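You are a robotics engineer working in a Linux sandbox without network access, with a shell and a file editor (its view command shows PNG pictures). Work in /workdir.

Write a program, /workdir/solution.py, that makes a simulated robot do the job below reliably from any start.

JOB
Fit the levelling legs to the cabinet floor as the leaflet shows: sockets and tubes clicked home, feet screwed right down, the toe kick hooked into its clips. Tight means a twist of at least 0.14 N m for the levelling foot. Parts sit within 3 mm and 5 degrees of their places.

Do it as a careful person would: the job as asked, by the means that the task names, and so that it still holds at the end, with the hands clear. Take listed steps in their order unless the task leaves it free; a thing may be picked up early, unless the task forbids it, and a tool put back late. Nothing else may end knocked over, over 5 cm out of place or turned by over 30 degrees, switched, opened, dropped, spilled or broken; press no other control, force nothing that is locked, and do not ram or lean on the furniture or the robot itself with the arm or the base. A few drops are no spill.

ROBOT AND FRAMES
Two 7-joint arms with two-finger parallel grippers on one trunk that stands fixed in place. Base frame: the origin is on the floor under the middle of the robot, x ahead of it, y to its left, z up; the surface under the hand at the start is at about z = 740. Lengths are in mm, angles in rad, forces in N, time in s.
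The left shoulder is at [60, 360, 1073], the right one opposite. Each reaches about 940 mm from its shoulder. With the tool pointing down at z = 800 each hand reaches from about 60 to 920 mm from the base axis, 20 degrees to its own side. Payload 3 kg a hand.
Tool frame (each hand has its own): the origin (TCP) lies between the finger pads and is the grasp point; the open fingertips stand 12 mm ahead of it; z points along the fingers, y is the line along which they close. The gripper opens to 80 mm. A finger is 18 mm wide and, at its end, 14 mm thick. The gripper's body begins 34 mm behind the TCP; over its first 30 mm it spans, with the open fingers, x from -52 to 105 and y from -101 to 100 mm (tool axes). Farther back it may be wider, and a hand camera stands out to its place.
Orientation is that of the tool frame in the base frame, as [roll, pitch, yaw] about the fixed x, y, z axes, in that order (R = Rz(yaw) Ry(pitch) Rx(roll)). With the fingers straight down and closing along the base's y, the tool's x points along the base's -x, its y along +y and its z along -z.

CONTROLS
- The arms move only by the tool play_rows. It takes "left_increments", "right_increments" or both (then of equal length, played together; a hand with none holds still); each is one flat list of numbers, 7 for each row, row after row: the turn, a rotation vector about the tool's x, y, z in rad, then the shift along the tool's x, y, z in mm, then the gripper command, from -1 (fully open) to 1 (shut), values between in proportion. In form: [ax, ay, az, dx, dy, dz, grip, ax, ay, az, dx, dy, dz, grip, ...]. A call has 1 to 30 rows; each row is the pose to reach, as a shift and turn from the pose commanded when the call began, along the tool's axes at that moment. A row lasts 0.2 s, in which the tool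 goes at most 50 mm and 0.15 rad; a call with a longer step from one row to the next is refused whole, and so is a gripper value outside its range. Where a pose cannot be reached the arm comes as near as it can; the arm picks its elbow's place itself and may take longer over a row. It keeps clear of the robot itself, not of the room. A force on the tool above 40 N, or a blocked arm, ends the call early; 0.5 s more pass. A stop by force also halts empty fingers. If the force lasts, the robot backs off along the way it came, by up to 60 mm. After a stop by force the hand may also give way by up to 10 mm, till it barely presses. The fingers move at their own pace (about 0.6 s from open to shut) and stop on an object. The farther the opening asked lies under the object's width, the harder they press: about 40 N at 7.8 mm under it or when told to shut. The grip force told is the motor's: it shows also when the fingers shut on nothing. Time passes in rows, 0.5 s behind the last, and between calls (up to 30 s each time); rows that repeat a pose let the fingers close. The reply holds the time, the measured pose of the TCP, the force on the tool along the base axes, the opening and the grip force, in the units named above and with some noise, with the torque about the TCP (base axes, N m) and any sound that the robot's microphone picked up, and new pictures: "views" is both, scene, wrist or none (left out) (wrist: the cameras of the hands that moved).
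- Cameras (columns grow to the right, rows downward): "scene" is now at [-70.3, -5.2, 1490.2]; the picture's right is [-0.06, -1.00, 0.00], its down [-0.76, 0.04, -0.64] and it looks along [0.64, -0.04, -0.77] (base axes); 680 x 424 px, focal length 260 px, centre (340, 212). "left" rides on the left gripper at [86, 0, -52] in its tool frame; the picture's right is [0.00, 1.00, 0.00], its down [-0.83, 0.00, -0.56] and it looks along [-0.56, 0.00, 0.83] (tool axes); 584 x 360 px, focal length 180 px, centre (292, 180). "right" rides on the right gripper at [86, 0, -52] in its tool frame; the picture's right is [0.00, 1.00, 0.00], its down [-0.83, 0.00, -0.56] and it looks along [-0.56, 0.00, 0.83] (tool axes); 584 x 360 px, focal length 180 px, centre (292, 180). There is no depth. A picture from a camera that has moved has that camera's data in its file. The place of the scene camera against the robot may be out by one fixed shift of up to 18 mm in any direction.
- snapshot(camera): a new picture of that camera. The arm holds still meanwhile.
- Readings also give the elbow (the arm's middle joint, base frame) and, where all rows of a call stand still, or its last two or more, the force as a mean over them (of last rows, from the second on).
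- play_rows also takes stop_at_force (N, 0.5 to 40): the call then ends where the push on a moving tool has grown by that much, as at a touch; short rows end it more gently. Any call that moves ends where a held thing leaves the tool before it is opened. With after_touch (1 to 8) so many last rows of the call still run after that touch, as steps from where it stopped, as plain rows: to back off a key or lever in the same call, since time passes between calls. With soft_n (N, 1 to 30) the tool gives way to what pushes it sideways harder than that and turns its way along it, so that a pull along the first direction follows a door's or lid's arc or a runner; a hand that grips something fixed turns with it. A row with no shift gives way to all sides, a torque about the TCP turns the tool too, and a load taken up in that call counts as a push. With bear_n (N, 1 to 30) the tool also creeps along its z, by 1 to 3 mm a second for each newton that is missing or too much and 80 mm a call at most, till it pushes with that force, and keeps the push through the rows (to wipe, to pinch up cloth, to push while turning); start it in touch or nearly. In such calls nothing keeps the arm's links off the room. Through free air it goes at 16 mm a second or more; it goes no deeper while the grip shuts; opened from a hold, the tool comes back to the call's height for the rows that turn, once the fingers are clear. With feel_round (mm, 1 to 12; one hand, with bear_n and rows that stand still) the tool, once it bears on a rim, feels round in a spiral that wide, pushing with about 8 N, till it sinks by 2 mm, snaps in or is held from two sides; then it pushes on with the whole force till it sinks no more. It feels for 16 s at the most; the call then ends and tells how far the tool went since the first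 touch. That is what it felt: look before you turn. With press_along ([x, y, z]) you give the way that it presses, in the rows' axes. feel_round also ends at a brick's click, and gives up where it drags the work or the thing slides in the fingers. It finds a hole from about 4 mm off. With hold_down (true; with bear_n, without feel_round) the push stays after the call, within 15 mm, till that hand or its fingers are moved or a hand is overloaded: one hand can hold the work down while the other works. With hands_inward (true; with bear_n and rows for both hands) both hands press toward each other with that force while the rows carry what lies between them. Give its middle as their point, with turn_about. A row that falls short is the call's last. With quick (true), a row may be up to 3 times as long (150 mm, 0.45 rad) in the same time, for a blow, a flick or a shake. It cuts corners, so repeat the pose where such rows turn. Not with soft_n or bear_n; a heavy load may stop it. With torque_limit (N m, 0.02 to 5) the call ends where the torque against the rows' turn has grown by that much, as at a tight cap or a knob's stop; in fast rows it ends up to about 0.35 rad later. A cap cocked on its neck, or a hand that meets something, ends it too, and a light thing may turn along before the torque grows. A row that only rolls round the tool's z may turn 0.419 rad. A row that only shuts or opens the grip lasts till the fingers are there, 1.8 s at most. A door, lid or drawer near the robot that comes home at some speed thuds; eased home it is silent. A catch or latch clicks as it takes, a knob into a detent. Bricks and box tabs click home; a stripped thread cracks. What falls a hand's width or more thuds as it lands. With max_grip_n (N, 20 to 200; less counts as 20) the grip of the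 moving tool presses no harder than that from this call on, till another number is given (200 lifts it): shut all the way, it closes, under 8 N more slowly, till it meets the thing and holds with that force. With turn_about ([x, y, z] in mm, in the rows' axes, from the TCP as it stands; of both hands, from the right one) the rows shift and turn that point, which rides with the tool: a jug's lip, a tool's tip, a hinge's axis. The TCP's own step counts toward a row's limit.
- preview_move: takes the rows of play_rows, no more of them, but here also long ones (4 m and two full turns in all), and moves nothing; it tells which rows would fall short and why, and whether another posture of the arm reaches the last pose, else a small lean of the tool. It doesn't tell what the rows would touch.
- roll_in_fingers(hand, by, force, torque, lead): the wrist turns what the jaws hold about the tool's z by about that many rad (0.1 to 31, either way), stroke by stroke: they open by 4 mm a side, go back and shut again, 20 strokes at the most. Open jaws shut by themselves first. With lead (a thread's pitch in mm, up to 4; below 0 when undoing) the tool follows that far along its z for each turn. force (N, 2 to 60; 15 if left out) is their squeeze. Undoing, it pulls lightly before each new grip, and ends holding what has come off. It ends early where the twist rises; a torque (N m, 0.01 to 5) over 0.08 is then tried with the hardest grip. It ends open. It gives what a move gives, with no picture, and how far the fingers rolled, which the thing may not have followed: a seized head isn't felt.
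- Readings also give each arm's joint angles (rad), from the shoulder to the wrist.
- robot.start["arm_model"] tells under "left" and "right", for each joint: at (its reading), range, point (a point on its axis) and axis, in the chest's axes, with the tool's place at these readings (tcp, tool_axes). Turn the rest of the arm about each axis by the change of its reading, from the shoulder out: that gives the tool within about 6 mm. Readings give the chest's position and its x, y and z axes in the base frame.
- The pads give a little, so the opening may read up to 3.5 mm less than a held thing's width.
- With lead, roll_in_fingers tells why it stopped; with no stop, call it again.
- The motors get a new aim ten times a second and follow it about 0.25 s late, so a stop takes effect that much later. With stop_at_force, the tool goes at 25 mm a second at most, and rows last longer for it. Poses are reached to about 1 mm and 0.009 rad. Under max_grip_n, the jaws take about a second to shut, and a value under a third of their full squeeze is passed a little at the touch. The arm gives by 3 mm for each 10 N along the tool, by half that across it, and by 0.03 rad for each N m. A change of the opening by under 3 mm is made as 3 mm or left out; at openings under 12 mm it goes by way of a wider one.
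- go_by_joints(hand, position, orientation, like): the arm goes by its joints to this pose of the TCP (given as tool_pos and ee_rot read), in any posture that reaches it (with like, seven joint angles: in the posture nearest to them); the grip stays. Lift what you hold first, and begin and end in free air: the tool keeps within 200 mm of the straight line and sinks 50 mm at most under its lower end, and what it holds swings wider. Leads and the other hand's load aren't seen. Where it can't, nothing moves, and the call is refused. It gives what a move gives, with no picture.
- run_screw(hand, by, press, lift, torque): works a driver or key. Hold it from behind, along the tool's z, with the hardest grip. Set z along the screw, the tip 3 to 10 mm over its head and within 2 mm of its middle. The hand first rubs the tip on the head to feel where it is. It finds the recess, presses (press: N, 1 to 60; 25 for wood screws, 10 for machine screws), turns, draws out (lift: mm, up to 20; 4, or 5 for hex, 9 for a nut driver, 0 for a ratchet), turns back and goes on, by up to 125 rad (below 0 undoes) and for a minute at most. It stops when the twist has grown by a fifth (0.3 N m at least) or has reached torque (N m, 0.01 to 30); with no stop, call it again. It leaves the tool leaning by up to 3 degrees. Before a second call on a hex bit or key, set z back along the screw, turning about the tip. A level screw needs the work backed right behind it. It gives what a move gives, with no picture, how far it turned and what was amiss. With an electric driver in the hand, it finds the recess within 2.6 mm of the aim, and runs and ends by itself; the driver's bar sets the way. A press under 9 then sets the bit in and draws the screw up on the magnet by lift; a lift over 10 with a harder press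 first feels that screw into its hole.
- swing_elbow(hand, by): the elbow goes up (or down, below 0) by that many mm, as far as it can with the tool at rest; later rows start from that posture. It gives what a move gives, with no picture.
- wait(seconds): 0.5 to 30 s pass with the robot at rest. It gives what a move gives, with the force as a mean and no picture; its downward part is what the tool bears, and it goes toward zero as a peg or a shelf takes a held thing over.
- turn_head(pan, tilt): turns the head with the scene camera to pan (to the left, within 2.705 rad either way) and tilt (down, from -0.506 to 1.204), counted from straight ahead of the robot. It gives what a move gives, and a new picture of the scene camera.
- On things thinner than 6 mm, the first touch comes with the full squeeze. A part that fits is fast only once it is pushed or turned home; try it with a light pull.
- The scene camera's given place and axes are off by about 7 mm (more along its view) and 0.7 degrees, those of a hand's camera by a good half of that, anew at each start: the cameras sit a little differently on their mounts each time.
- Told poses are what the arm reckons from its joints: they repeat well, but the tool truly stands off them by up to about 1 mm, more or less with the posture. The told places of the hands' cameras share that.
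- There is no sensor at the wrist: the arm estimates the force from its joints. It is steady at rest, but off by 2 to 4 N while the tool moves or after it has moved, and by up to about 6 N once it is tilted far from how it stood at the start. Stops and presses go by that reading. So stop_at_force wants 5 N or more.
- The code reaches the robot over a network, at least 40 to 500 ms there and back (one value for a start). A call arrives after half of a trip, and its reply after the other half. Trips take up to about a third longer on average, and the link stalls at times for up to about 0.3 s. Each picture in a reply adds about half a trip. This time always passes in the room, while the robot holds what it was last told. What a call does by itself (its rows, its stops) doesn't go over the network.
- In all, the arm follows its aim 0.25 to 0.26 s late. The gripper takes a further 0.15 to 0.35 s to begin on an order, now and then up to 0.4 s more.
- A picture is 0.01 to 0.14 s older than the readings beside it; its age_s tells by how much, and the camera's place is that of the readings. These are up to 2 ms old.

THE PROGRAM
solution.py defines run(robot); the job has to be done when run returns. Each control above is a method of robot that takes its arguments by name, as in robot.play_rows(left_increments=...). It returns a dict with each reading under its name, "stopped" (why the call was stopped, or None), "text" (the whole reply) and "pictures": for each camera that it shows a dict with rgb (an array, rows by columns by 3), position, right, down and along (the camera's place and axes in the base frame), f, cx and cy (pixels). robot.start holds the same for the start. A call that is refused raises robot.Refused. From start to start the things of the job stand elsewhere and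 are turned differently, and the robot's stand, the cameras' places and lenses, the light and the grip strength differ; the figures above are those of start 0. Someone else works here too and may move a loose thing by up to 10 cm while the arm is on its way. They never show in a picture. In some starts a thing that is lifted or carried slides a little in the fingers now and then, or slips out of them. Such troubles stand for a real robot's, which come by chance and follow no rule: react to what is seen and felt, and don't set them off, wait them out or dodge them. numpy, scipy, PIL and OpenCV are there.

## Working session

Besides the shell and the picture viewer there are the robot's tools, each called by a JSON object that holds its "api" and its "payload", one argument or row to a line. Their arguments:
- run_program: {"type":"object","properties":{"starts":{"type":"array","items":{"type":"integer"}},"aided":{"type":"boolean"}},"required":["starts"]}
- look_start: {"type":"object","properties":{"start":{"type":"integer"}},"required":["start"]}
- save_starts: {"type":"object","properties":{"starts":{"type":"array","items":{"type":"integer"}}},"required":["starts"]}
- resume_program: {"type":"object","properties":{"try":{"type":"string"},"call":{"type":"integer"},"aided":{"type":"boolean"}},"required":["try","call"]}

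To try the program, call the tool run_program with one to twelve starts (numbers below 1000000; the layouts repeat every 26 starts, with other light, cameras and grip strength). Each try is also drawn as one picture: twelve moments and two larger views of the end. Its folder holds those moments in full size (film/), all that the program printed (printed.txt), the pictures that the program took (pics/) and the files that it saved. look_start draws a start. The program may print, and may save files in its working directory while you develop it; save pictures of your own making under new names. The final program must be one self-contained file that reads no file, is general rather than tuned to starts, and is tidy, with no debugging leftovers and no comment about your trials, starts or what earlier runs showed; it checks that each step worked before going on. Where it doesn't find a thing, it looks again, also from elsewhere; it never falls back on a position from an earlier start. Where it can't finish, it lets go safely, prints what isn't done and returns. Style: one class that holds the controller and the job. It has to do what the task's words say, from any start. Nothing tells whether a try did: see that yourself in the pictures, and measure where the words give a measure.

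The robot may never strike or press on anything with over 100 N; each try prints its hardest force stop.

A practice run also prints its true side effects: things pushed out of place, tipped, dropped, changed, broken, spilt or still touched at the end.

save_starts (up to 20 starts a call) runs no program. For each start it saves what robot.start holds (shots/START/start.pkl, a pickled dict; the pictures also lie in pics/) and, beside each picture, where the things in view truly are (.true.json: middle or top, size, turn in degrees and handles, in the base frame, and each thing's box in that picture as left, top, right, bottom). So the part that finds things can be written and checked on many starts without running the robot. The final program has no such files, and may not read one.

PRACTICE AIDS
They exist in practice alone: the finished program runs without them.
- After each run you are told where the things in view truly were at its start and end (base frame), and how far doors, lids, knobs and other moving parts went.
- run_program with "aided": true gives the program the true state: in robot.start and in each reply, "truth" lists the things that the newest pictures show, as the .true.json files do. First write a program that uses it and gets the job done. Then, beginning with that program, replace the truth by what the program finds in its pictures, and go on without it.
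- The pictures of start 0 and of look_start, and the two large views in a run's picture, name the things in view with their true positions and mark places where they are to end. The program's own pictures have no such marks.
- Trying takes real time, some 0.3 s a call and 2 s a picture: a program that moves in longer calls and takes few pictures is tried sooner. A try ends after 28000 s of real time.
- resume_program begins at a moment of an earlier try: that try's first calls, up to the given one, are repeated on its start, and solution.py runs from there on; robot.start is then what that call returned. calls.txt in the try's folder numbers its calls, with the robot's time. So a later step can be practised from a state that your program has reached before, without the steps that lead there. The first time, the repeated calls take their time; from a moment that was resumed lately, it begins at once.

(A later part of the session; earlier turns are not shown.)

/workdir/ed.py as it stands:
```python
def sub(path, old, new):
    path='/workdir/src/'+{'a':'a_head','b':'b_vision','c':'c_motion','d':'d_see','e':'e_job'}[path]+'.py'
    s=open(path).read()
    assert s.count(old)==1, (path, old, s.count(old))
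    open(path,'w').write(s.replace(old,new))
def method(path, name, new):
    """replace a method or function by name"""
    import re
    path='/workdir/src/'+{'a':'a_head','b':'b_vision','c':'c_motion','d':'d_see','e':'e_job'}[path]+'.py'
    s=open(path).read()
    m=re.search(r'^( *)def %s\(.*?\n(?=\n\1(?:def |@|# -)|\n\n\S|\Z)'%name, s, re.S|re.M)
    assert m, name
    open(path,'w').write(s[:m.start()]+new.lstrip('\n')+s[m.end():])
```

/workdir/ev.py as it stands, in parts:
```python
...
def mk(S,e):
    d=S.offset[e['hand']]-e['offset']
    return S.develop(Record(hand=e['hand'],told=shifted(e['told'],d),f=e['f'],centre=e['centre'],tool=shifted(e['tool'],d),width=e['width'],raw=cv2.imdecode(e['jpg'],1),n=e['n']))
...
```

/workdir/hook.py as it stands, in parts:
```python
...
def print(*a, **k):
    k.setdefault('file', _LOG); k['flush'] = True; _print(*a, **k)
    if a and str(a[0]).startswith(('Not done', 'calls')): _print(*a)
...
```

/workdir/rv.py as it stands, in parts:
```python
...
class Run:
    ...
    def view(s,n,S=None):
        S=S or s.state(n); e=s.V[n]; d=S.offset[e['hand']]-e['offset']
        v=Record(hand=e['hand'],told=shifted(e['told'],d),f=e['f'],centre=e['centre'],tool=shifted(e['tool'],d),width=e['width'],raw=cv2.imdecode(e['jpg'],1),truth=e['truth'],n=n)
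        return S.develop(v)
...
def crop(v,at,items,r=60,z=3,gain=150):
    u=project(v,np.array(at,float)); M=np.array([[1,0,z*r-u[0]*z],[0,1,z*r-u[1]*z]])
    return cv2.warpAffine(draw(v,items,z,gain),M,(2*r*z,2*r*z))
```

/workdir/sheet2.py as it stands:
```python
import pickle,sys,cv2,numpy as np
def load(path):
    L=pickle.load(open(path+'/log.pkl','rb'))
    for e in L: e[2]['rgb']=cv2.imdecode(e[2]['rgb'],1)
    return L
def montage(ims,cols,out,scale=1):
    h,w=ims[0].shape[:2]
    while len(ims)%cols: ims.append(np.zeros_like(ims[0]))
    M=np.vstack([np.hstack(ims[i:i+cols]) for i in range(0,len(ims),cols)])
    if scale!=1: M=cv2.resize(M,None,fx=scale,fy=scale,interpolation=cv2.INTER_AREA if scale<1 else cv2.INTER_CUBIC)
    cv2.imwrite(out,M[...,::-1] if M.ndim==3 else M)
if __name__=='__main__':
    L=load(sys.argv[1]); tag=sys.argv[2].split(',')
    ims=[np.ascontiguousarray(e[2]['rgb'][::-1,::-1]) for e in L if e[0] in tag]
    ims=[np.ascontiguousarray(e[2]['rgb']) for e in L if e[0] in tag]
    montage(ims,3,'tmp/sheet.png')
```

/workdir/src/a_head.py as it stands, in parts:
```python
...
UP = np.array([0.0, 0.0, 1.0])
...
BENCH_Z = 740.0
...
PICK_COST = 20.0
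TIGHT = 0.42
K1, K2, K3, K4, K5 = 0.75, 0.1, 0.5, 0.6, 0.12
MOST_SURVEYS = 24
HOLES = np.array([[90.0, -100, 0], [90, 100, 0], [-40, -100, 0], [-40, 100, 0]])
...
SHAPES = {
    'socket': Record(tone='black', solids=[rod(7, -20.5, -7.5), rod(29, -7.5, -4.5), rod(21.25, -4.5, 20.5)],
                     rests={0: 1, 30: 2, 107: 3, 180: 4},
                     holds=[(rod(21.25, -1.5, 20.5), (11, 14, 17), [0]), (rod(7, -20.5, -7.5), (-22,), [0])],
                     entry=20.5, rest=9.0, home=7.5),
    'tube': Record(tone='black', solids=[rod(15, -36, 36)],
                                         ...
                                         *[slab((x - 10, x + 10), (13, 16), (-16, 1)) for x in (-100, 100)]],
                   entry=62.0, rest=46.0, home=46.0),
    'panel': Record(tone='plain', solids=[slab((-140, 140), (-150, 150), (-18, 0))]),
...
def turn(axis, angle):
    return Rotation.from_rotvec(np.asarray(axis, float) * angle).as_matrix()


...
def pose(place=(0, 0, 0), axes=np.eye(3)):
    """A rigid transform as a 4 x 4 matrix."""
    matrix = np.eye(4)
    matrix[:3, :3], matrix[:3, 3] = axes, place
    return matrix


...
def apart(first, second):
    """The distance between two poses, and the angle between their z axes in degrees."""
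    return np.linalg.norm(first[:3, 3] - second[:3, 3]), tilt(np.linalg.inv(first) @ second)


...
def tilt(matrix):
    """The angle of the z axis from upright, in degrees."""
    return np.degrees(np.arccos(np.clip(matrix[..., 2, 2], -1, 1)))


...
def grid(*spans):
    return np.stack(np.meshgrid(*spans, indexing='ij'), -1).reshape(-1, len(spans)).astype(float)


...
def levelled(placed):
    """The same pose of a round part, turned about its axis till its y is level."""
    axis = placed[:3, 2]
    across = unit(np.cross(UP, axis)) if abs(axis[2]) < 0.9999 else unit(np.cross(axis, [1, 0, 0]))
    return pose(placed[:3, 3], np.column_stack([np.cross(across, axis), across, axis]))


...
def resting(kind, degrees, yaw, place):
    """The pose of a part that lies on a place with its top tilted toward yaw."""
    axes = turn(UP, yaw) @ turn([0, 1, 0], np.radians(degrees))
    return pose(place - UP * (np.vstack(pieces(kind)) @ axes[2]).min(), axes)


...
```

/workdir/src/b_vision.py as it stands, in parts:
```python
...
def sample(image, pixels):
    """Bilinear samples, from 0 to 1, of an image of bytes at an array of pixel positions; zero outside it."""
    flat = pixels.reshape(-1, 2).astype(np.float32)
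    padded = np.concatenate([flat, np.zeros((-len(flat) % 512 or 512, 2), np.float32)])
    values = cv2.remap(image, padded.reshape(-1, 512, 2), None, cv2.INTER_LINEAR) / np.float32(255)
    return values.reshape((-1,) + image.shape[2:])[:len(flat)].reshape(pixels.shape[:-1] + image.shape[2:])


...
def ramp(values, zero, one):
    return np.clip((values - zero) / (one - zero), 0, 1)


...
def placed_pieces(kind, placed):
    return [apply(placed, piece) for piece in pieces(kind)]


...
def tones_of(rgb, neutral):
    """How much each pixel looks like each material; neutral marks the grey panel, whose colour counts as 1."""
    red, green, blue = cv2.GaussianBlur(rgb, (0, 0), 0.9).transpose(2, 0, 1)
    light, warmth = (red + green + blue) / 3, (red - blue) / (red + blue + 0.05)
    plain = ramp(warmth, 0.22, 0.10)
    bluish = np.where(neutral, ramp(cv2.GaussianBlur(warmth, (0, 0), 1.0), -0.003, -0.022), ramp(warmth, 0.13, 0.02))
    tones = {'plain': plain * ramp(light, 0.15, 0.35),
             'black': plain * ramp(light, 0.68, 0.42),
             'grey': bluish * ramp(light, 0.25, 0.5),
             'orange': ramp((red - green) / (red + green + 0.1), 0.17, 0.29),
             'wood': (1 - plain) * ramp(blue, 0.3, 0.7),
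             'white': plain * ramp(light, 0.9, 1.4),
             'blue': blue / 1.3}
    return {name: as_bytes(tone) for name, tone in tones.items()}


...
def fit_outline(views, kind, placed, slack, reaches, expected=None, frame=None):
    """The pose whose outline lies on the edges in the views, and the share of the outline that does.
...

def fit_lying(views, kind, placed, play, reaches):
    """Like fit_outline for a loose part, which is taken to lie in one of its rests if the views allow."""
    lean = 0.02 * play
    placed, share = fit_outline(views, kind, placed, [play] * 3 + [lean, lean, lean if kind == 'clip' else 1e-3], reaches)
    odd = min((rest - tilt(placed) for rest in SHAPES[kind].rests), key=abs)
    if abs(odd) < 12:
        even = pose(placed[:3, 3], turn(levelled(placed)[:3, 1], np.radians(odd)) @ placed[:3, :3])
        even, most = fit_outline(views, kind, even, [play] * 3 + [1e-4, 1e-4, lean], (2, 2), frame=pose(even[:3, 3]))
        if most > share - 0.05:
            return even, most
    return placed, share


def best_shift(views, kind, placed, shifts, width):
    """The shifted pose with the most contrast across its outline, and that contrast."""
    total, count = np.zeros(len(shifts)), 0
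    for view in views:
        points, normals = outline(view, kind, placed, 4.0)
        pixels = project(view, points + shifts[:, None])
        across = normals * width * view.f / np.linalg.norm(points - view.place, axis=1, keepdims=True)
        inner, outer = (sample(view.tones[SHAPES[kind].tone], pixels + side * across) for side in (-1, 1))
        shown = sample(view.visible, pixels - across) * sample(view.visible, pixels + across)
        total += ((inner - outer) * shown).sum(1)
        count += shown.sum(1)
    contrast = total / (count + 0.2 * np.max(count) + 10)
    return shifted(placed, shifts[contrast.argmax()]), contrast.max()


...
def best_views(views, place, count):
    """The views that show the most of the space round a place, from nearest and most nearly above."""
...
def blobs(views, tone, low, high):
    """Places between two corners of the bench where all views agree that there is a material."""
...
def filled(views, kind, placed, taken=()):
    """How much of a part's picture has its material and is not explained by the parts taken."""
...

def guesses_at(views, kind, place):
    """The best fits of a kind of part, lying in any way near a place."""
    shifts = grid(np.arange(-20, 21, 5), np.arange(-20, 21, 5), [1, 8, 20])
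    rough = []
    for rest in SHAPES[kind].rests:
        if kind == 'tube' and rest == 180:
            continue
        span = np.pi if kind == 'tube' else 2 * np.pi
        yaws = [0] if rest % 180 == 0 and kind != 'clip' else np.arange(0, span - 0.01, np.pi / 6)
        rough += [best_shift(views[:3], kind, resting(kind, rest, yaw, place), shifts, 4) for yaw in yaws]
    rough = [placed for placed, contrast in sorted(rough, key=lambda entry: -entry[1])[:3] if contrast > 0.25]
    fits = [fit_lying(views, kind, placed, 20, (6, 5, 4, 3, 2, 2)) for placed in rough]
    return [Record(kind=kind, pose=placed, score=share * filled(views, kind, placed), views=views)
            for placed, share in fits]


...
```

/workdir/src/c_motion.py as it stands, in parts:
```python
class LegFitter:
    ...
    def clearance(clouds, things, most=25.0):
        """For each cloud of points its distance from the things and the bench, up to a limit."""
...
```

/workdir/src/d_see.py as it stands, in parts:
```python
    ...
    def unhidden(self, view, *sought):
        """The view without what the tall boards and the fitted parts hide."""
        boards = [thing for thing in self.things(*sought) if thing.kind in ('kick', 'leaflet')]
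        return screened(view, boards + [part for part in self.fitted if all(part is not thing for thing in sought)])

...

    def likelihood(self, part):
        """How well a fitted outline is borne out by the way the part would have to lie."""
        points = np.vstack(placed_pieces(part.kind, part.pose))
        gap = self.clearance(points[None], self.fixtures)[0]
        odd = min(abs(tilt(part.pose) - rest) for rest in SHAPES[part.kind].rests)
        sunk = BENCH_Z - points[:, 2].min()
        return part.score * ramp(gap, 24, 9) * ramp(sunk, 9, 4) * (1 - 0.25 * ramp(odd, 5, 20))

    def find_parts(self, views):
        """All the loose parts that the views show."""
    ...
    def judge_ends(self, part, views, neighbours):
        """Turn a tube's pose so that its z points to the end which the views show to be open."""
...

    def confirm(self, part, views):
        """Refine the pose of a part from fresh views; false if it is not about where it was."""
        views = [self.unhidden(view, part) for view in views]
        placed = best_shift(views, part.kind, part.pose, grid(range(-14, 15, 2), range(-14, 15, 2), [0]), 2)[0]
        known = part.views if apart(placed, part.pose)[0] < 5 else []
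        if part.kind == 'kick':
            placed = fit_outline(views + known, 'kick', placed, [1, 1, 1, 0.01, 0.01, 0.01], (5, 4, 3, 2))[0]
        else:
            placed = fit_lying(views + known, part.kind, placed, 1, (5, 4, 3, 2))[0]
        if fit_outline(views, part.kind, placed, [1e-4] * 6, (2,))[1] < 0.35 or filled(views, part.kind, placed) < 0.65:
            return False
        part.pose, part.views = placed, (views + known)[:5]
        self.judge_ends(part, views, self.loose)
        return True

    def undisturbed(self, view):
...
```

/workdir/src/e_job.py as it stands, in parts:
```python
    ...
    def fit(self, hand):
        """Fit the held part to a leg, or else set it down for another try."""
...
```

View /workdir/tmp/o.png

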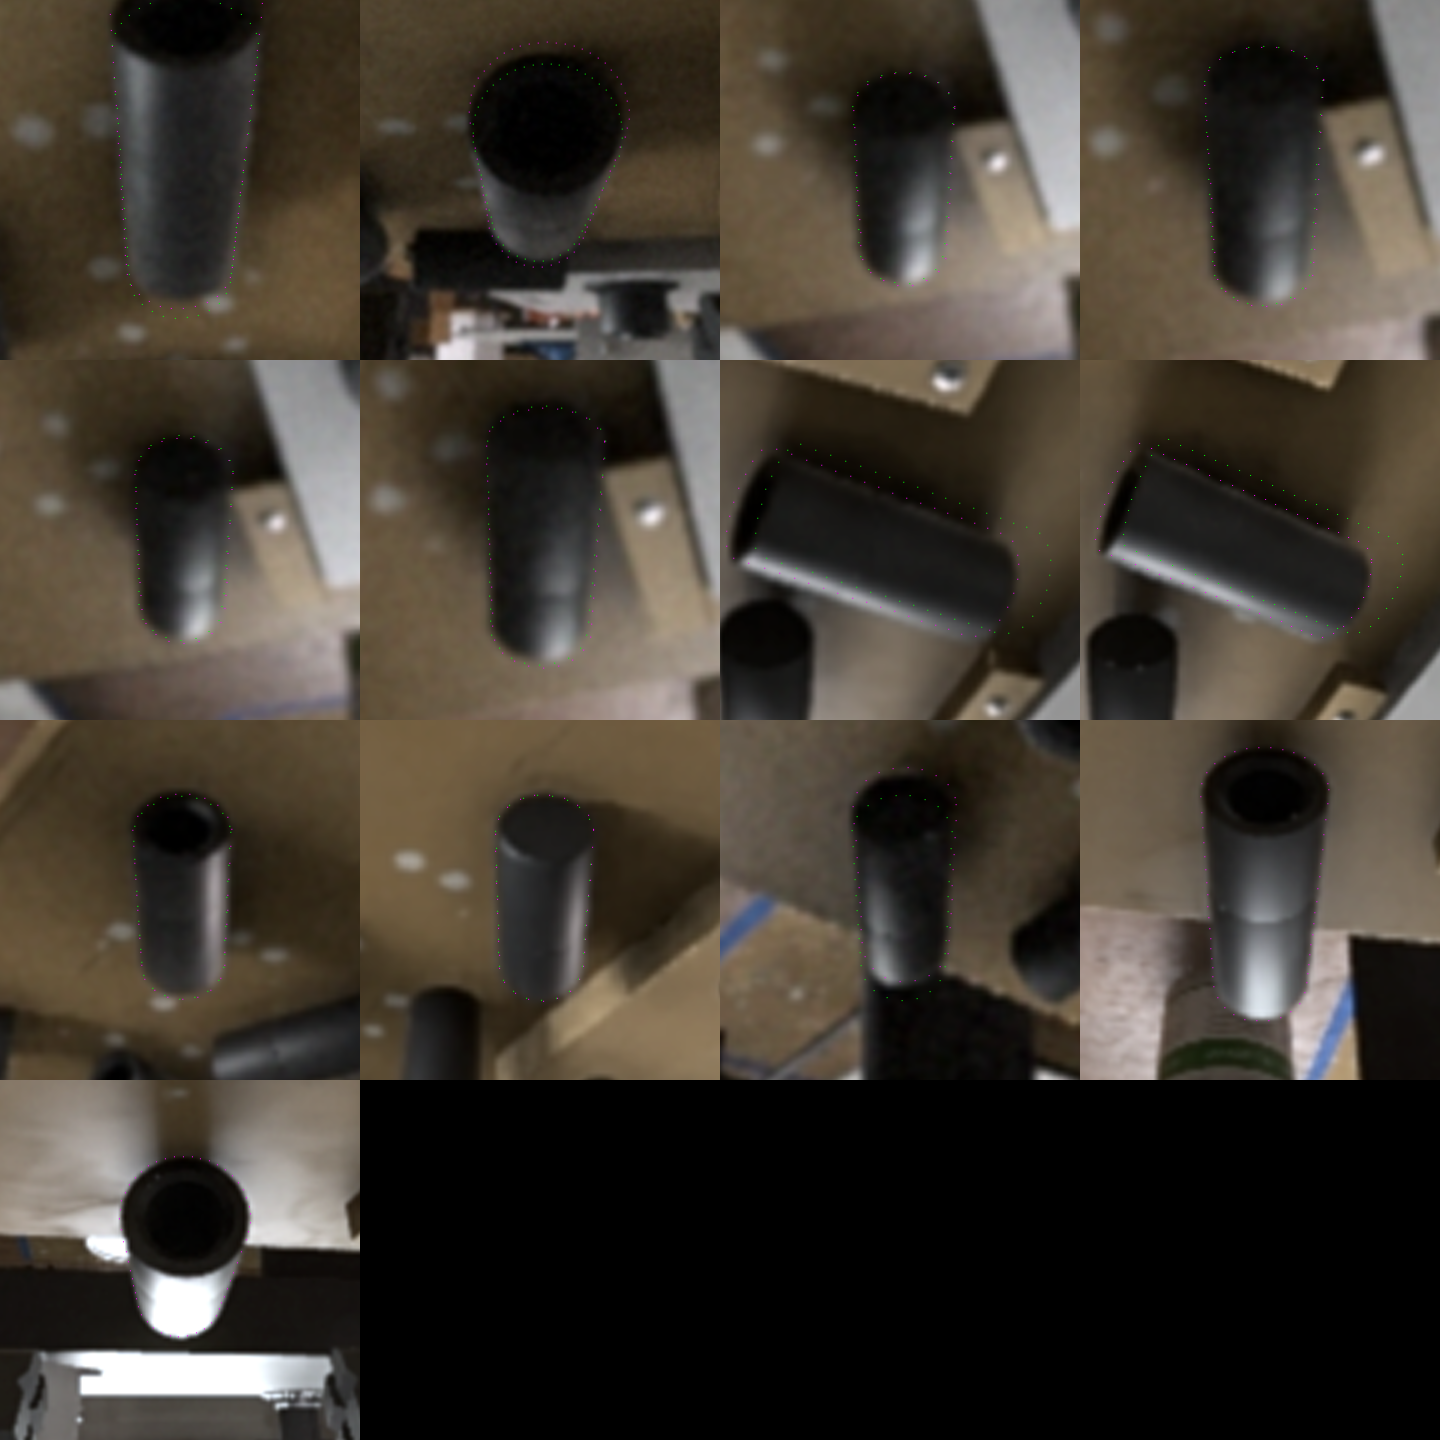

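```bash
cd /workdir && python3 - <<'E'
import sys; sys.path.insert(0,'/workdir')
from ed import *
method('b','fit_lying','''
def fit_lying(views, kind, placed, play, reaches):
    """Like fit_outline for a loose part with some play along x, y and z; it lies in a rest if the views allow."""
    lean = 0.02 * play[0]
    spin = lean if kind in ('clip', 'kick') else 1e-3
    placed, share = fit_outline(views, kind, placed, [*play, lean, lean, lean], reaches, frame=pose(placed[:3, 3]))
    odd = min((rest - tilt(placed) for rest in SHAPES[kind].rests), key=abs)
    if abs(odd) < 12:
        even = pose(placed[:3, 3], turn(levelled(placed)[:3, 1], np.radians(odd)) @ placed[:3, :3])
        even, most = fit_outline(views, kind, even, [*play, 1e-4, 1e-4, lean], (2, 2), frame=pose(even[:3, 3]))
        if most > share - 0.05:
            return even, most
    return placed, share
'''.replace("    spin = lean if kind in ('clip', 'kick') else 1e-3\n",""))
sub('b',"fit_lying(views, kind, placed, 20, ","fit_lying(views, kind, placed, [20] * 3, ")
sub('a',"""                   entry=62.0, rest=46.0""","""                   rests={0: 1}, entry=62.0, rest=46.0""")
method('d','confirm','''
    def confirm(self, part, views):
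        """Refine the pose of a part from fresh views; false if it is not about where it was."""
        views, play = [self.unhidden(view, part) for view in views], [1, 1, C1]
        found = best_shift(views, part.kind, part.pose, grid(range(-14, 15, 2), range(-14, 15, 2), [0]), 2)[0]
        fits = [fit_lying(views, part.kind, start, play, (5, 4, 3, 2)) for start in (part.pose, found)]
        placed, share = max(fits, key=lambda fit: fit[1] - C2 * apart(fit[0], part.pose)[0])
        if share < C3 or filled(views, part.kind, placed) < C4:
            return False
        known = part.views if apart(placed, part.pose)[0] < 3 else []
        part.pose = fit_lying(views + known, part.kind, placed, play, (3, 2))[0]
        part.views = (views + known)[:5]
        self.judge_ends(part, views, self.loose)
        return True
''')
sub('a','TIGHT = 0.42\n','TIGHT = 0.42\nC1, C2, C3, C4, W0 = 0.1, 0.01, 0.45, 0.35, 0.05\n')
sub('b',"(red - blue) / (red + blue + 0.05)","(red - blue) / (red + blue + W0)")
E
for a in "" W0=0.15 W0=0.3 ; do echo "-- $a"; python3 ev.py confirm $a | cut -c1-330; done;  python3 ev.py confirm+| cut -c1-300; python3 ev.py confirm- | cut -c1-200
```

```text
-- 
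socket 2 n 56 rejected [] false [] rms 0.99 dt 1.1 big ['9:55 0/-7']
tube 1 n 68 rejected [('13', 462), ('13', 466), ('13', 768), ('13', 966)] false [('9', 730)] rms 2.85 dt 0.4 big ['25:188 5/-0', '6:149 4/0', '6:151 7/0', '2:190 5/0', '3:186 3/0', '3:190 5/0', '3:214 7/-0', '4:153 6/-0']
tube 2 n 103 rejected [] false [('9', 576)] rms 1.58 dt 0.6 big ['1:372 3/-0', '25:193 4/-0', '3:243 3/0', '3:346 4/0', '3:403 4/0', '4:414 4/0', '4:416 4/0', '4:592 5/0']
clip 2 n 15 rejected [] false [] rms 0.76 dt 0.8 big []
foot 2 n 28 rejected [] false [] rms 0.96 dt 0.5 big []
kick 2 n 3 rejected [] false [] rms 0.73 dt 0.9 big []
9s
-- W0=0.15
socket 2 n 56 rejected [] false [] rms 0.97 dt 1.1 big ['9:55 1/-7']
tube 1 n 68 rejected [('13', 462), ('13', 466), ('13', 768), ('13', 966)] false [('9', 730)] rms 2.60 dt 0.4 big ['1:211 3/0', '25:188 4/-0', '6:149 4/0', '6:151 7/-0', '2:190 5/0', '3:186 3/0', '3:190 5/0', '3:214 6/0']
tube 2 n 103 rejected [] false [('9', 576)] rms 1.47 dt 0.6 big ['3:243 3/0', '3:346 4/0', '3:403 4/1', '4:416 3/0', '4:592 4/0', '4:1222 4/0']
clip 2 n 15 rejected [] false [] rms 0.76 dt 0.8 big []
foot 2 n 28 rejected [] false [] rms 0.95 dt 0.6 big []
kick 2 n 3 rejected [] false [] rms 0.71 dt 0.6 big []
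9s
-- W0=0.3
socket 2 n 56 rejected [] false [] rms 0.95 dt 1.3 big ['9:55 1/-8']
tube 1 n 68 rejected [('13', 462), ('13', 466), ('13', 768), ('13', 966)] false [('9', 730)] rms 2.61 dt 0.4 big ['1:211 3/0', '25:188 4/-0', '6:149 4/0', '6:151 7/-0', '2:190 5/0', '3:190 5/0', '3:214 6/0', '4:145 3/0']
tube 2 n 103 rejected [] false [('9', 576)] rms 1.38 dt 0.6 big ['3:243 3/0', '3:346 4/0', '3:403 4/1', '4:592 3/0', '4:1222 3/0']
clip 2 n 15 rejected [] false [] rms 0.76 dt 0.8 big []
foot 2 n 28 rejected [] false [] rms 0.94 dt 0.7 big []
kick 2 n 3 rejected [] false [] rms 0.73 dt 0.5 big []
8s
socket 2 n 56 rejected [] false [] rms 0.99 dt 1.1 big ['9:55 0/-7']
tube 1 n 68 rejected [('13', 462), ('13', 466), ('13', 768), ('13', 966), ('3', 184), ('3', 188), ('4', 1102)] false [('9', 730)] rms 3.88 dt 0.2 big ['1:211 4/0', '25:180 8/0', '25:188 4/-0', '6:149 5/-0', '6:151 7/0', '13:166 3/-0', '14:173 12/-0', '2:190 5/0']
tube 2 n 103 rejected [] false [('9', 576)] rms 1.98 dt 0.6 big ['1:372 3/-0', '25:193 3/-0', '13:352 5/0', '3:243 3/0', '3:346 4/0', '3:403 3/0', '4:244 3/-0', '4:414 5/-0']
clip 2 n 15 rejected [] false [] rms 0.75 dt 0.6 big []
foot 2 n 28 rejected [] false [] rms 0.97 dt 0.4 big []
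kick 2 n 3 rejected [] false [] rms 0.57 dt 0.8 big []
8s
socket 2 n 56 rejected [] false [] rms 0.00 dt 0.0 big []
tube 1 n 68 rejected [] false [('6', 145)] rms 0.00 dt 0.0 big []
tube 2 n 103 rejected [] false [('25', 318), ('8', 366), ('9', 178), ('9', 349)] rms 0.00 dt 0.0 big []
clip 2 n 15 rejected [] false [] rms 0.00 dt 0.0 big []
foot 2 n 28 rejected [] false [] rms 0.00 dt 0.0 big []
kick 2 n 3 rejected [] false [] rms 0.00 dt 0.0 big []
7s
```

```bash
cd /workdir && python3 - <<'E'
import sys; sys.path.insert(0,'/workdir')
from ed import *
sub('d',"grid(range(-14, 15, 2), range(-14, 15, 2), [0]), 2)","grid(range(-30, 31, 2), range(-30, 31, 2), [0]), 2)")
E
python3 ev.py confirm- W0=0.2 | cut -c1-200 | grep tube;  python3 ev.py confirm+ W0=0.2 | cut -c1-200 | grep "tube 2"; SRC=src_v2 python3 ev.py survey | cut -c1-220; python3 ev.py survey W0=0.2| cut -c1-220
```

```text
tube 1 n 68 rejected [] false [('1', 211), ('3', 188), ('3', 190), ('8', 169), ('8', 171), ('9', 163)] rms 0.00 dt 0.0 big []
tube 2 n 103 rejected [] false [('13', 173), ('13', 216), ('14', 250), ('2', 195), ('4', 158), ('9', 576)] rms 0.00 dt 0.0 big []
tube 2 n 103 rejected [] false [('9', 576)] rms 1.45 dt 0.6 big ['3:243 3/0', '3:346 4/0', '3:403 3/0', '4:592 3/0', '4:1222 4/0']
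parts 333 bad 3 missed 6 rms 1.69 no kick 0
  start1 50 ['foot e12 dt59'] [('foot', [849.0, -141.0, 760.0], 0)]
  start2 49 ['foot e28 dt168'] [('foot', [772.0, -425.0, 762.0], 5)]
  start4 281 [] [('tube', [631.0, 11.0, 773.0], 90)]
  start4 311 [] [('tube', [631.0, 11.0, 773.0], 90)]
  start4 410 [] [('tube', [631.0, 10.0, 773.0], 90)]
  start9 343 ['foot e27 dt180'] [('foot', [784.0, -313.0, 760.0], 0)]
75s
parts 333 bad 1 missed 4 rms 1.67 no kick 0
  start1 50 ['foot e12 dt59'] [('foot', [849.0, -141.0, 760.0], 0)]
  start4 281 [] [('tube', [631.0, 11.0, 773.0], 90)]
  start4 311 [] [('tube', [631.0, 11.0, 773.0], 90)]
  start4 410 [] [('tube', [631.0, 10.0, 773.0], 90)]
80s
```

```bash
cd /workdir && sed -i 's/0.45, 0.35, 0.05$/0.45, 0.35, 0.2/' src/a_head.py && cat > shows.py <<'E'
# shows.py run:n x y z kind : what the finder does at a place
import sys; args=sys.argv[1:]; sys.argv=[sys.argv[0],'survey']
exec(open('ev.py').read().split("if __name__")[0])
from rv import draw,crop
rows=[]
for a in args:
    r,n,x,y,z,kind=a.split(':'); cases,V=pickle.load(open(glob.glob('tmp/set/*_start%s.pkl'%r)[-1] if '_' not in r else 'tmp/set/%s.pkl'%r,'rb')); c=[c for c in cases if c['n']==int(n) and c['type']=='survey'][0]
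    S=c['state']; vs=[S.unhidden(mk(S,V[k])) for k in c['views']]; at=np.array([x,y,z],float); m=S.panel.pose[:2,3]
    B=[b for b in blobs(vs,SHAPES[kind].tone,m-[220,610],m+[400,610]) if np.linalg.norm((b-at)[:2])<70]; print(a,B); G=[]
    for b in B:
        for g in guesses_at(best_views(vs,b+20*UP,4),kind,b): print('  ',b[:2],g.pose[:3,3],round(tilt(g.pose)),'%.2f %.2f'%(g.score,S.likelihood(g))); G.append(g)
    G.sort(key=S.likelihood,reverse=True); bv=best_views(vs,at,4); bv+=bv[-1:]*(4-len(bv))
    rows.append(np.hstack([crop(v,at,[(kind,g.pose) for g in G[:1]],r=50,z=3) for v in bv]))
    rows.append(np.hstack([crop(Record(**{**vars(v),'rgb':np.dstack([v.tones[SHAPES[kind].tone]//2]*2+[~v.visible//2])}),at,[],r=50,z=3,gain=255)[50:250] for v in bv]))
cv2.imwrite('tmp/o.png',np.vstack(rows)[...,::-1])
E
python3 shows.py 4:281:631:11:773:tube 1:50:849:-141:760:foot
```

```text
4:281:631:11:773:tube [array([654.17,  25.08, 740.  ]), array([634.17, -10.92, 740.  ]), array([610.17,  17.08, 740.  ]), array([690.17,  29.08, 740.  ])]
   [654.17  25.08] [661.14  24.2  772.93] 90 0.19 0.19
1:50:849:-141:760:foot [array([ 842.07, -143.97,  740.  ]), array([ 878.07, -135.97,  740.  ])]
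   [ 842.07 -143.97] [ 861.02 -140.39  758.88] 59 0.33 0.33
   [ 842.07 -143.97] [ 853.69 -145.48  765.7 ] 40 0.44 0.24
   [ 842.07 -143.97] [ 860.71 -140.29  759.85] 59 0.29 0.29
   [ 878.07 -135.97] [ 857.35 -139.33  767.59] 59 0.37 0.30
   [ 878.07 -135.97] [ 855.35 -135.71  770.84] 59 0.39 0.30
   [ 878.07 -135.97] [ 858.25 -140.75  771.2 ] 79 0.36 0.14
```

View /workdir/tmp/o.png

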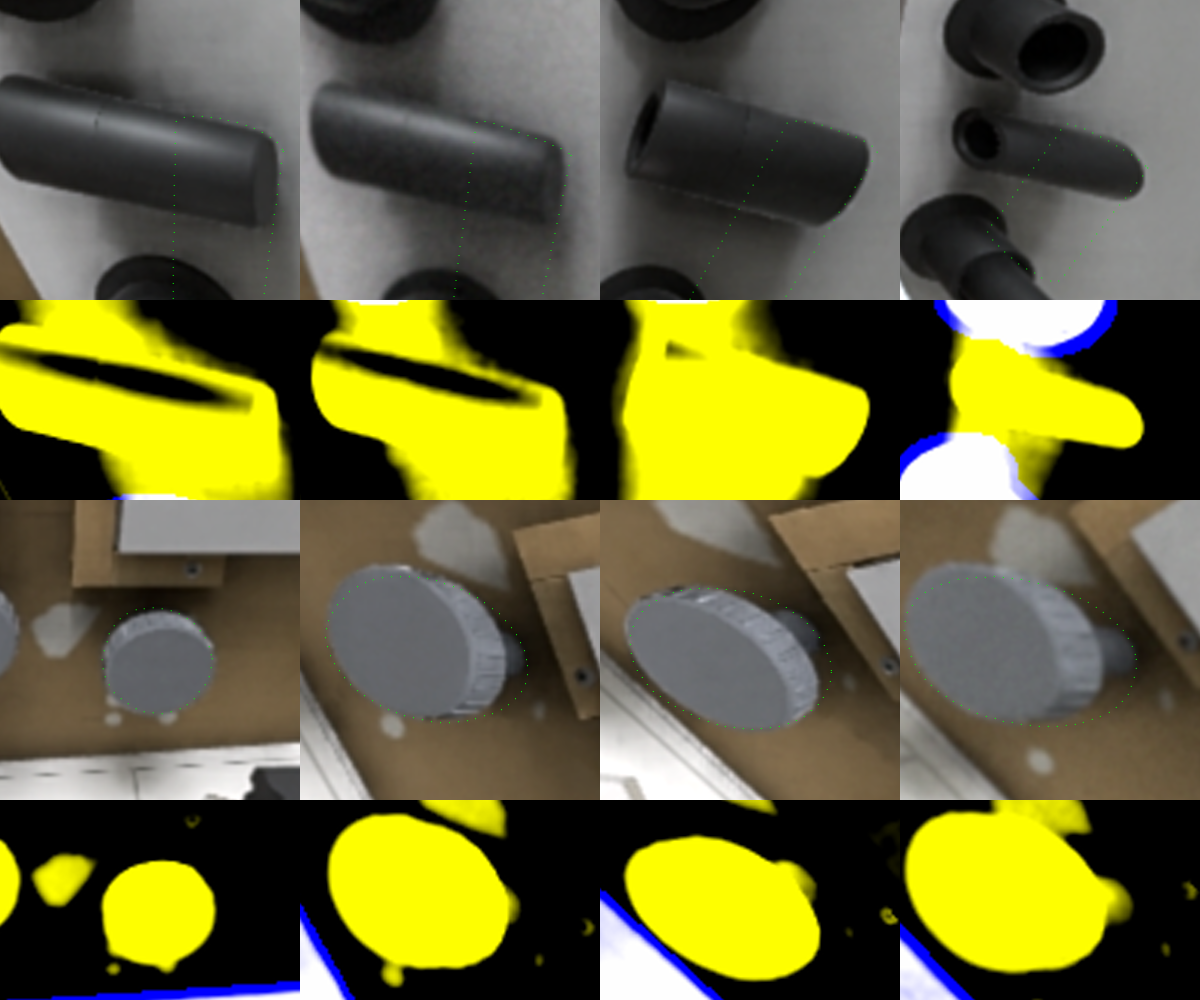

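```bash
cd /workdir && python3 - <<'E'
import sys; sys.path.insert(0,'/workdir')
from ed import *
sub('b',"'black': plain * ramp(light, 0.68, 0.42),","'black': plain * np.where(neutral, ramp(light, B1, B2), ramp(light, B3, 0.42)),")
sub('a','TIGHT = 0.42\n','TIGHT = 0.42\nB1, B2, B3 = 0.7, 0.25, 0.68\n')
method('b','guesses_at','''
def guesses_at(views, kind, place):
    """The best fits of a kind of part, lying in any way near a place."""
    shifts, fits = grid(np.arange(-20, 21, 5), np.arange(-20, 21, 5), [1, 8, 20]), []
    for rest in SHAPES[kind].rests:
        if kind == 'tube' and rest == 180:
            continue
        span = np.pi if kind == 'tube' else 2 * np.pi
        yaws = [0] if rest % 180 == 0 and kind != 'clip' else np.arange(0, span - 0.01, np.pi / 6)
        rough = [best_shift(views[:3], kind, resting(kind, rest, yaw, place), shifts, 4) for yaw in yaws]
        rough = [placed for placed, contrast in sorted(rough, key=lambda entry: -entry[1])[:2] if contrast > 0.2]
        fits += [fit_lying(views, kind, placed, [20] * 3, (6, 5, 4, 3, 2, 2)) for placed in rough]
    return [Record(kind=kind, pose=placed, score=share * filled(views, kind, placed), views=views)
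            for placed, share in fits]
''')
E
python3 ev.py survey | cut -c1-220; python3 ev.py survey B3=0.9| cut -c1-220; python3 ev.py confirm B3=0.9 | cut -c1-200 | head -3;python3 ev.py confirm | cut -c1-200 | head -3
```

```text
parts 336 bad 9 missed 7 rms 1.65 no kick 0
  start1 50 ['foot e29 dt180'] [('foot', [832.0, -229.0, 760.0], 0)]
  start13 383 ['foot e27 dt180'] [('foot', [641.0, -346.0, 763.0], 0)]
  start2 49 ['foot e28 dt168'] [('foot', [772.0, -425.0, 762.0], 5)]
  start4 47 ['foot e28 dt180'] [('foot', [788.0, -140.0, 760.0], 0)]
  start4 281 ['tube e361 dt0'] [('tube', [631.0, 11.0, 773.0], 90)]
  start4 311 ['tube e5 dt0'] []
  start4 410 ['tube e6 dt0'] []
  start8 436 ['foot e28 dt180'] [('foot', [641.0, -384.0, 763.0], 0)]
  start9 381 ['tube e8 dt0'] [('tube', [623.0, 41.0, 773.0], 90)]
96s
parts 336 bad 9 missed 7 rms 1.64 no kick 0
  start1 50 ['foot e29 dt180'] [('foot', [832.0, -229.0, 760.0], 0)]
  start13 383 ['foot e27 dt180'] [('foot', [641.0, -346.0, 763.0], 0)]
  start2 49 ['foot e28 dt168'] [('foot', [772.0, -425.0, 762.0], 5)]
  start4 47 ['foot e28 dt180'] [('foot', [788.0, -140.0, 760.0], 0)]
  start4 281 ['tube e361 dt0'] [('tube', [631.0, 11.0, 773.0], 90)]
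  start4 311 ['tube e5 dt0'] []
  start4 410 ['tube e6 dt0'] []
  start8 436 ['foot e28 dt180'] [('foot', [641.0, -384.0, 763.0], 0)]
  start9 381 ['tube e8 dt0'] [('tube', [623.0, 41.0, 773.0], 90)]
103s
socket 2 n 56 rejected [] false [] rms 0.97 dt 1.2 big ['9:55 1/-8']
tube 1 n 68 rejected [('13', 462), ('13', 466), ('13', 768), ('13', 966)] false [('9', 730)] rms 2.56 dt 0.5 big ['1:211 3/0', '25:188 4/-0', '6:149 4/0', '6:151 7/-0', '2:190 5/0', '3:186 3/0', '3:19
tube 2 n 103 rejected [] false [('9', 576)] rms 1.40 dt 0.6 big ['3:243 3/0', '3:346 4/1', '4:592 3/0', '4:1222 4/0']
socket 2 n 56 rejected [] false [] rms 0.97 dt 1.1 big ['9:55 1/-7']
tube 1 n 68 rejected [('13', 462), ('13', 466), ('13', 768), ('13', 966)] false [('9', 730)] rms 2.69 dt 0.5 big ['1:211 3/0', '25:188 4/-0', '6:149 4/0', '6:151 7/-0', '2:190 5/0', '3:190 5/0', '3:21
tube 2 n 103 rejected [] false [('9', 576)] rms 1.42 dt 0.6 big ['3:243 3/0', '3:346 4/1', '3:403 4/1', '4:592 3/0', '4:1222 4/0']
```

```bash
cd /workdir && python3 - <<'E'
import sys; sys.path.insert(0,'/workdir')
from ed import *
method('d','likelihood','''
    def likelihood(self, part):
        """How well a fitted outline is borne out by the way the part would have to lie."""
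        points, rests = np.vstack(placed_pieces(part.kind, part.pose)), SHAPES[part.kind].rests
        gap = self.clearance(points[None], self.fixtures)[0]
        rest = min(rests, key=lambda rest: abs(tilt(part.pose) - rest))
        odd = 0.25 * ramp(abs(tilt(part.pose) - rest), 5, 20) + 0.2 * (rests[rest] > 3)
        return part.score * ramp(gap, 24, 9) * ramp(BENCH_Z - points[:, 2].min(), 9, 4) * (1 - odd)
''')
sub('a','B1, B2, B3 = 0.7, 0.25, 0.68','B1, B2, B3 = 0.7, 0.25, 0.85')
E
python3 shows.py 4:281:631:11:773:tube 9:381:623:41:773:tube
```

```text
4:281:631:11:773:tube [array([650.17,  25.08, 740.  ]), array([634.17, -10.92, 740.  ])]
   [650.17  25.08] [636.37   7.81 770.9 ] 90 0.24 0.24
   [650.17  25.08] [661.34  25.21 774.13] 90 0.12 0.12
   [634.17 -10.92] [636.59   7.76 770.93] 90 0.23 0.23
9:381:623:41:773:tube [array([628.09,  59.01, 740.  ]), array([628.09,  19.01, 740.  ])]
   [628.09  59.01] [627.75  51.43 778.32] 0 0.17 0.17
   [628.09  59.01] [626.51  41.64 763.82] 90 0.44 0.44
   [628.09  19.01] [636.01  20.19 775.96] 0 0.16 0.16
   [628.09  19.01] [626.43  41.83 764.  ] 90 0.55 0.55
```

View /workdir/tmp/o.png

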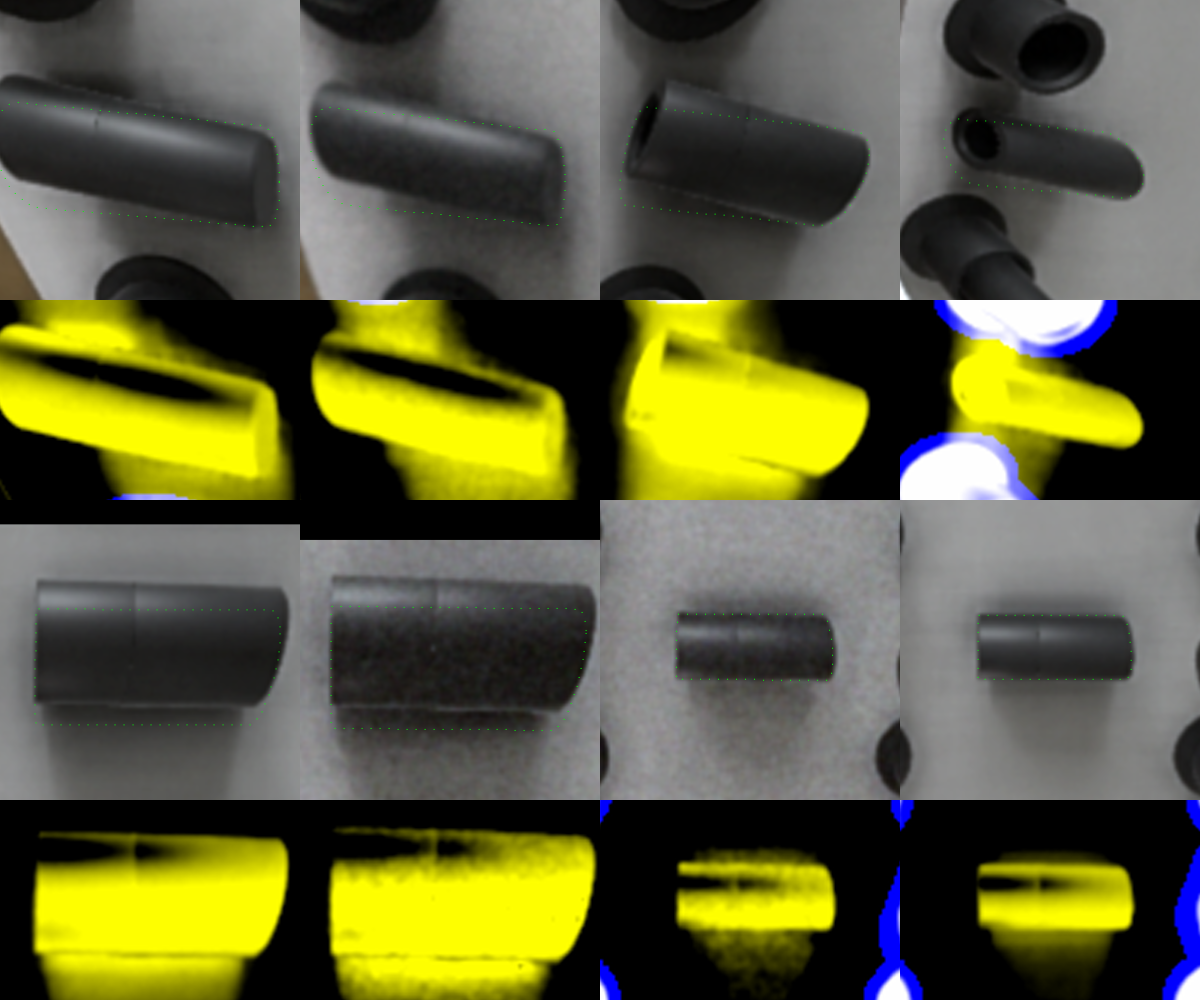

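```bash
cd /workdir && python3 - <<'E'
import sys; sys.path.insert(0,'/workdir')
from ed import *
method('b','guesses_at','''
def guesses_at(views, kind, place):
    """The best fits of a kind of part, lying in any way near a place, on the bench or on a board."""
    shifts, fits = grid(np.arange(-20, 21, 4), np.arange(-20, 21, 4), [0, 18]), []
    for rest in SHAPES[kind].rests:
        if kind == 'tube' and rest == 180:
            continue
        span = np.pi if kind == 'tube' else 2 * np.pi
        yaws = [0] if rest % 180 == 0 and kind != 'clip' else np.arange(12) * span / 12
        rough = [best_shift(views[:3], kind, resting(kind, rest, yaw, place), shifts, G1) for yaw in yaws]
        for placed, contrast in sorted(rough, key=lambda entry: -entry[1])[:2]:
            if contrast > 0.2:
                placed = fit_lying(views, kind, placed, [20, 20, G2], (6, 5, 4))[0]
                fits.append(fit_lying(views, kind, placed, [20, 20, 20], (4, 3, 2, 2)))
    return [Record(kind=kind, pose=placed, score=share * filled(views, kind, placed), views=views)
            for placed, share in fits]
''')
sub('a','TIGHT = 0.42\n','TIGHT = 0.42\nG1, G2, G3 = 3, 0.1, 0.0\n')
sub('b','''        inner, outer = (sample(view.tones[SHAPES[kind].tone], pixels + side * across) for side in (-1, 1))
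        shown = sample(view.visible, pixels - across) * sample(view.visible, pixels + across)
        total += ((inner - outer) * shown).sum(1)
''','''        inner, outer = (sample(view.tones[SHAPES[kind].tone], pixels + side * across) for side in (-1, 1))
        shown = sample(view.visible, pixels - across) * sample(view.visible, pixels + across)
        if G3:
            a, b = (sample(view.rgb, pixels + side * across) for side in (-1, 1))
            inner = inner + G3 * np.minimum(np.linalg.norm(a - b, axis=2) / ((a + b).mean(2) / 2 + 0.1), 0.5)
        total += ((inner - outer) * shown).sum(1)
''')
sub('d',"ramp(gap, 24, 9) *","ramp(gap, 24, 9) * ramp(gap, -16, -6) *")
sub('d'," * ramp(BENCH_Z - points[:, 2].min(), 9, 4) * (1 - odd)"," * (1 - odd)")
E
python3 - <<'E'
s=open('/workdir/src/d_see.py').read()
s=s.replace("return part.score * ramp(gap, 24, 9) * ramp(gap, -16, -6) * (1 - odd)","return part.score * ramp(gap, 24, 9) * ramp(BENCH_Z - points[:, 2].min(), 9, 4) * (1 - odd)")
open('/workdir/src/d_see.py','w').write(s)
E
python3 ev.py survey | cut -c1-220; python3 ev.py survey G3=0.6| cut -c1-220
```

```text
parts 337 bad 1 missed 0 rms 1.67 no kick 0
  start6 263 ['tube e321 dt18'] []
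109s
parts 338 bad 2 missed 0 rms 1.67 no kick 0
  start6 263 ['tube e321 dt18'] []
  start6 292 ['tube e408 dt0'] []
187s
```

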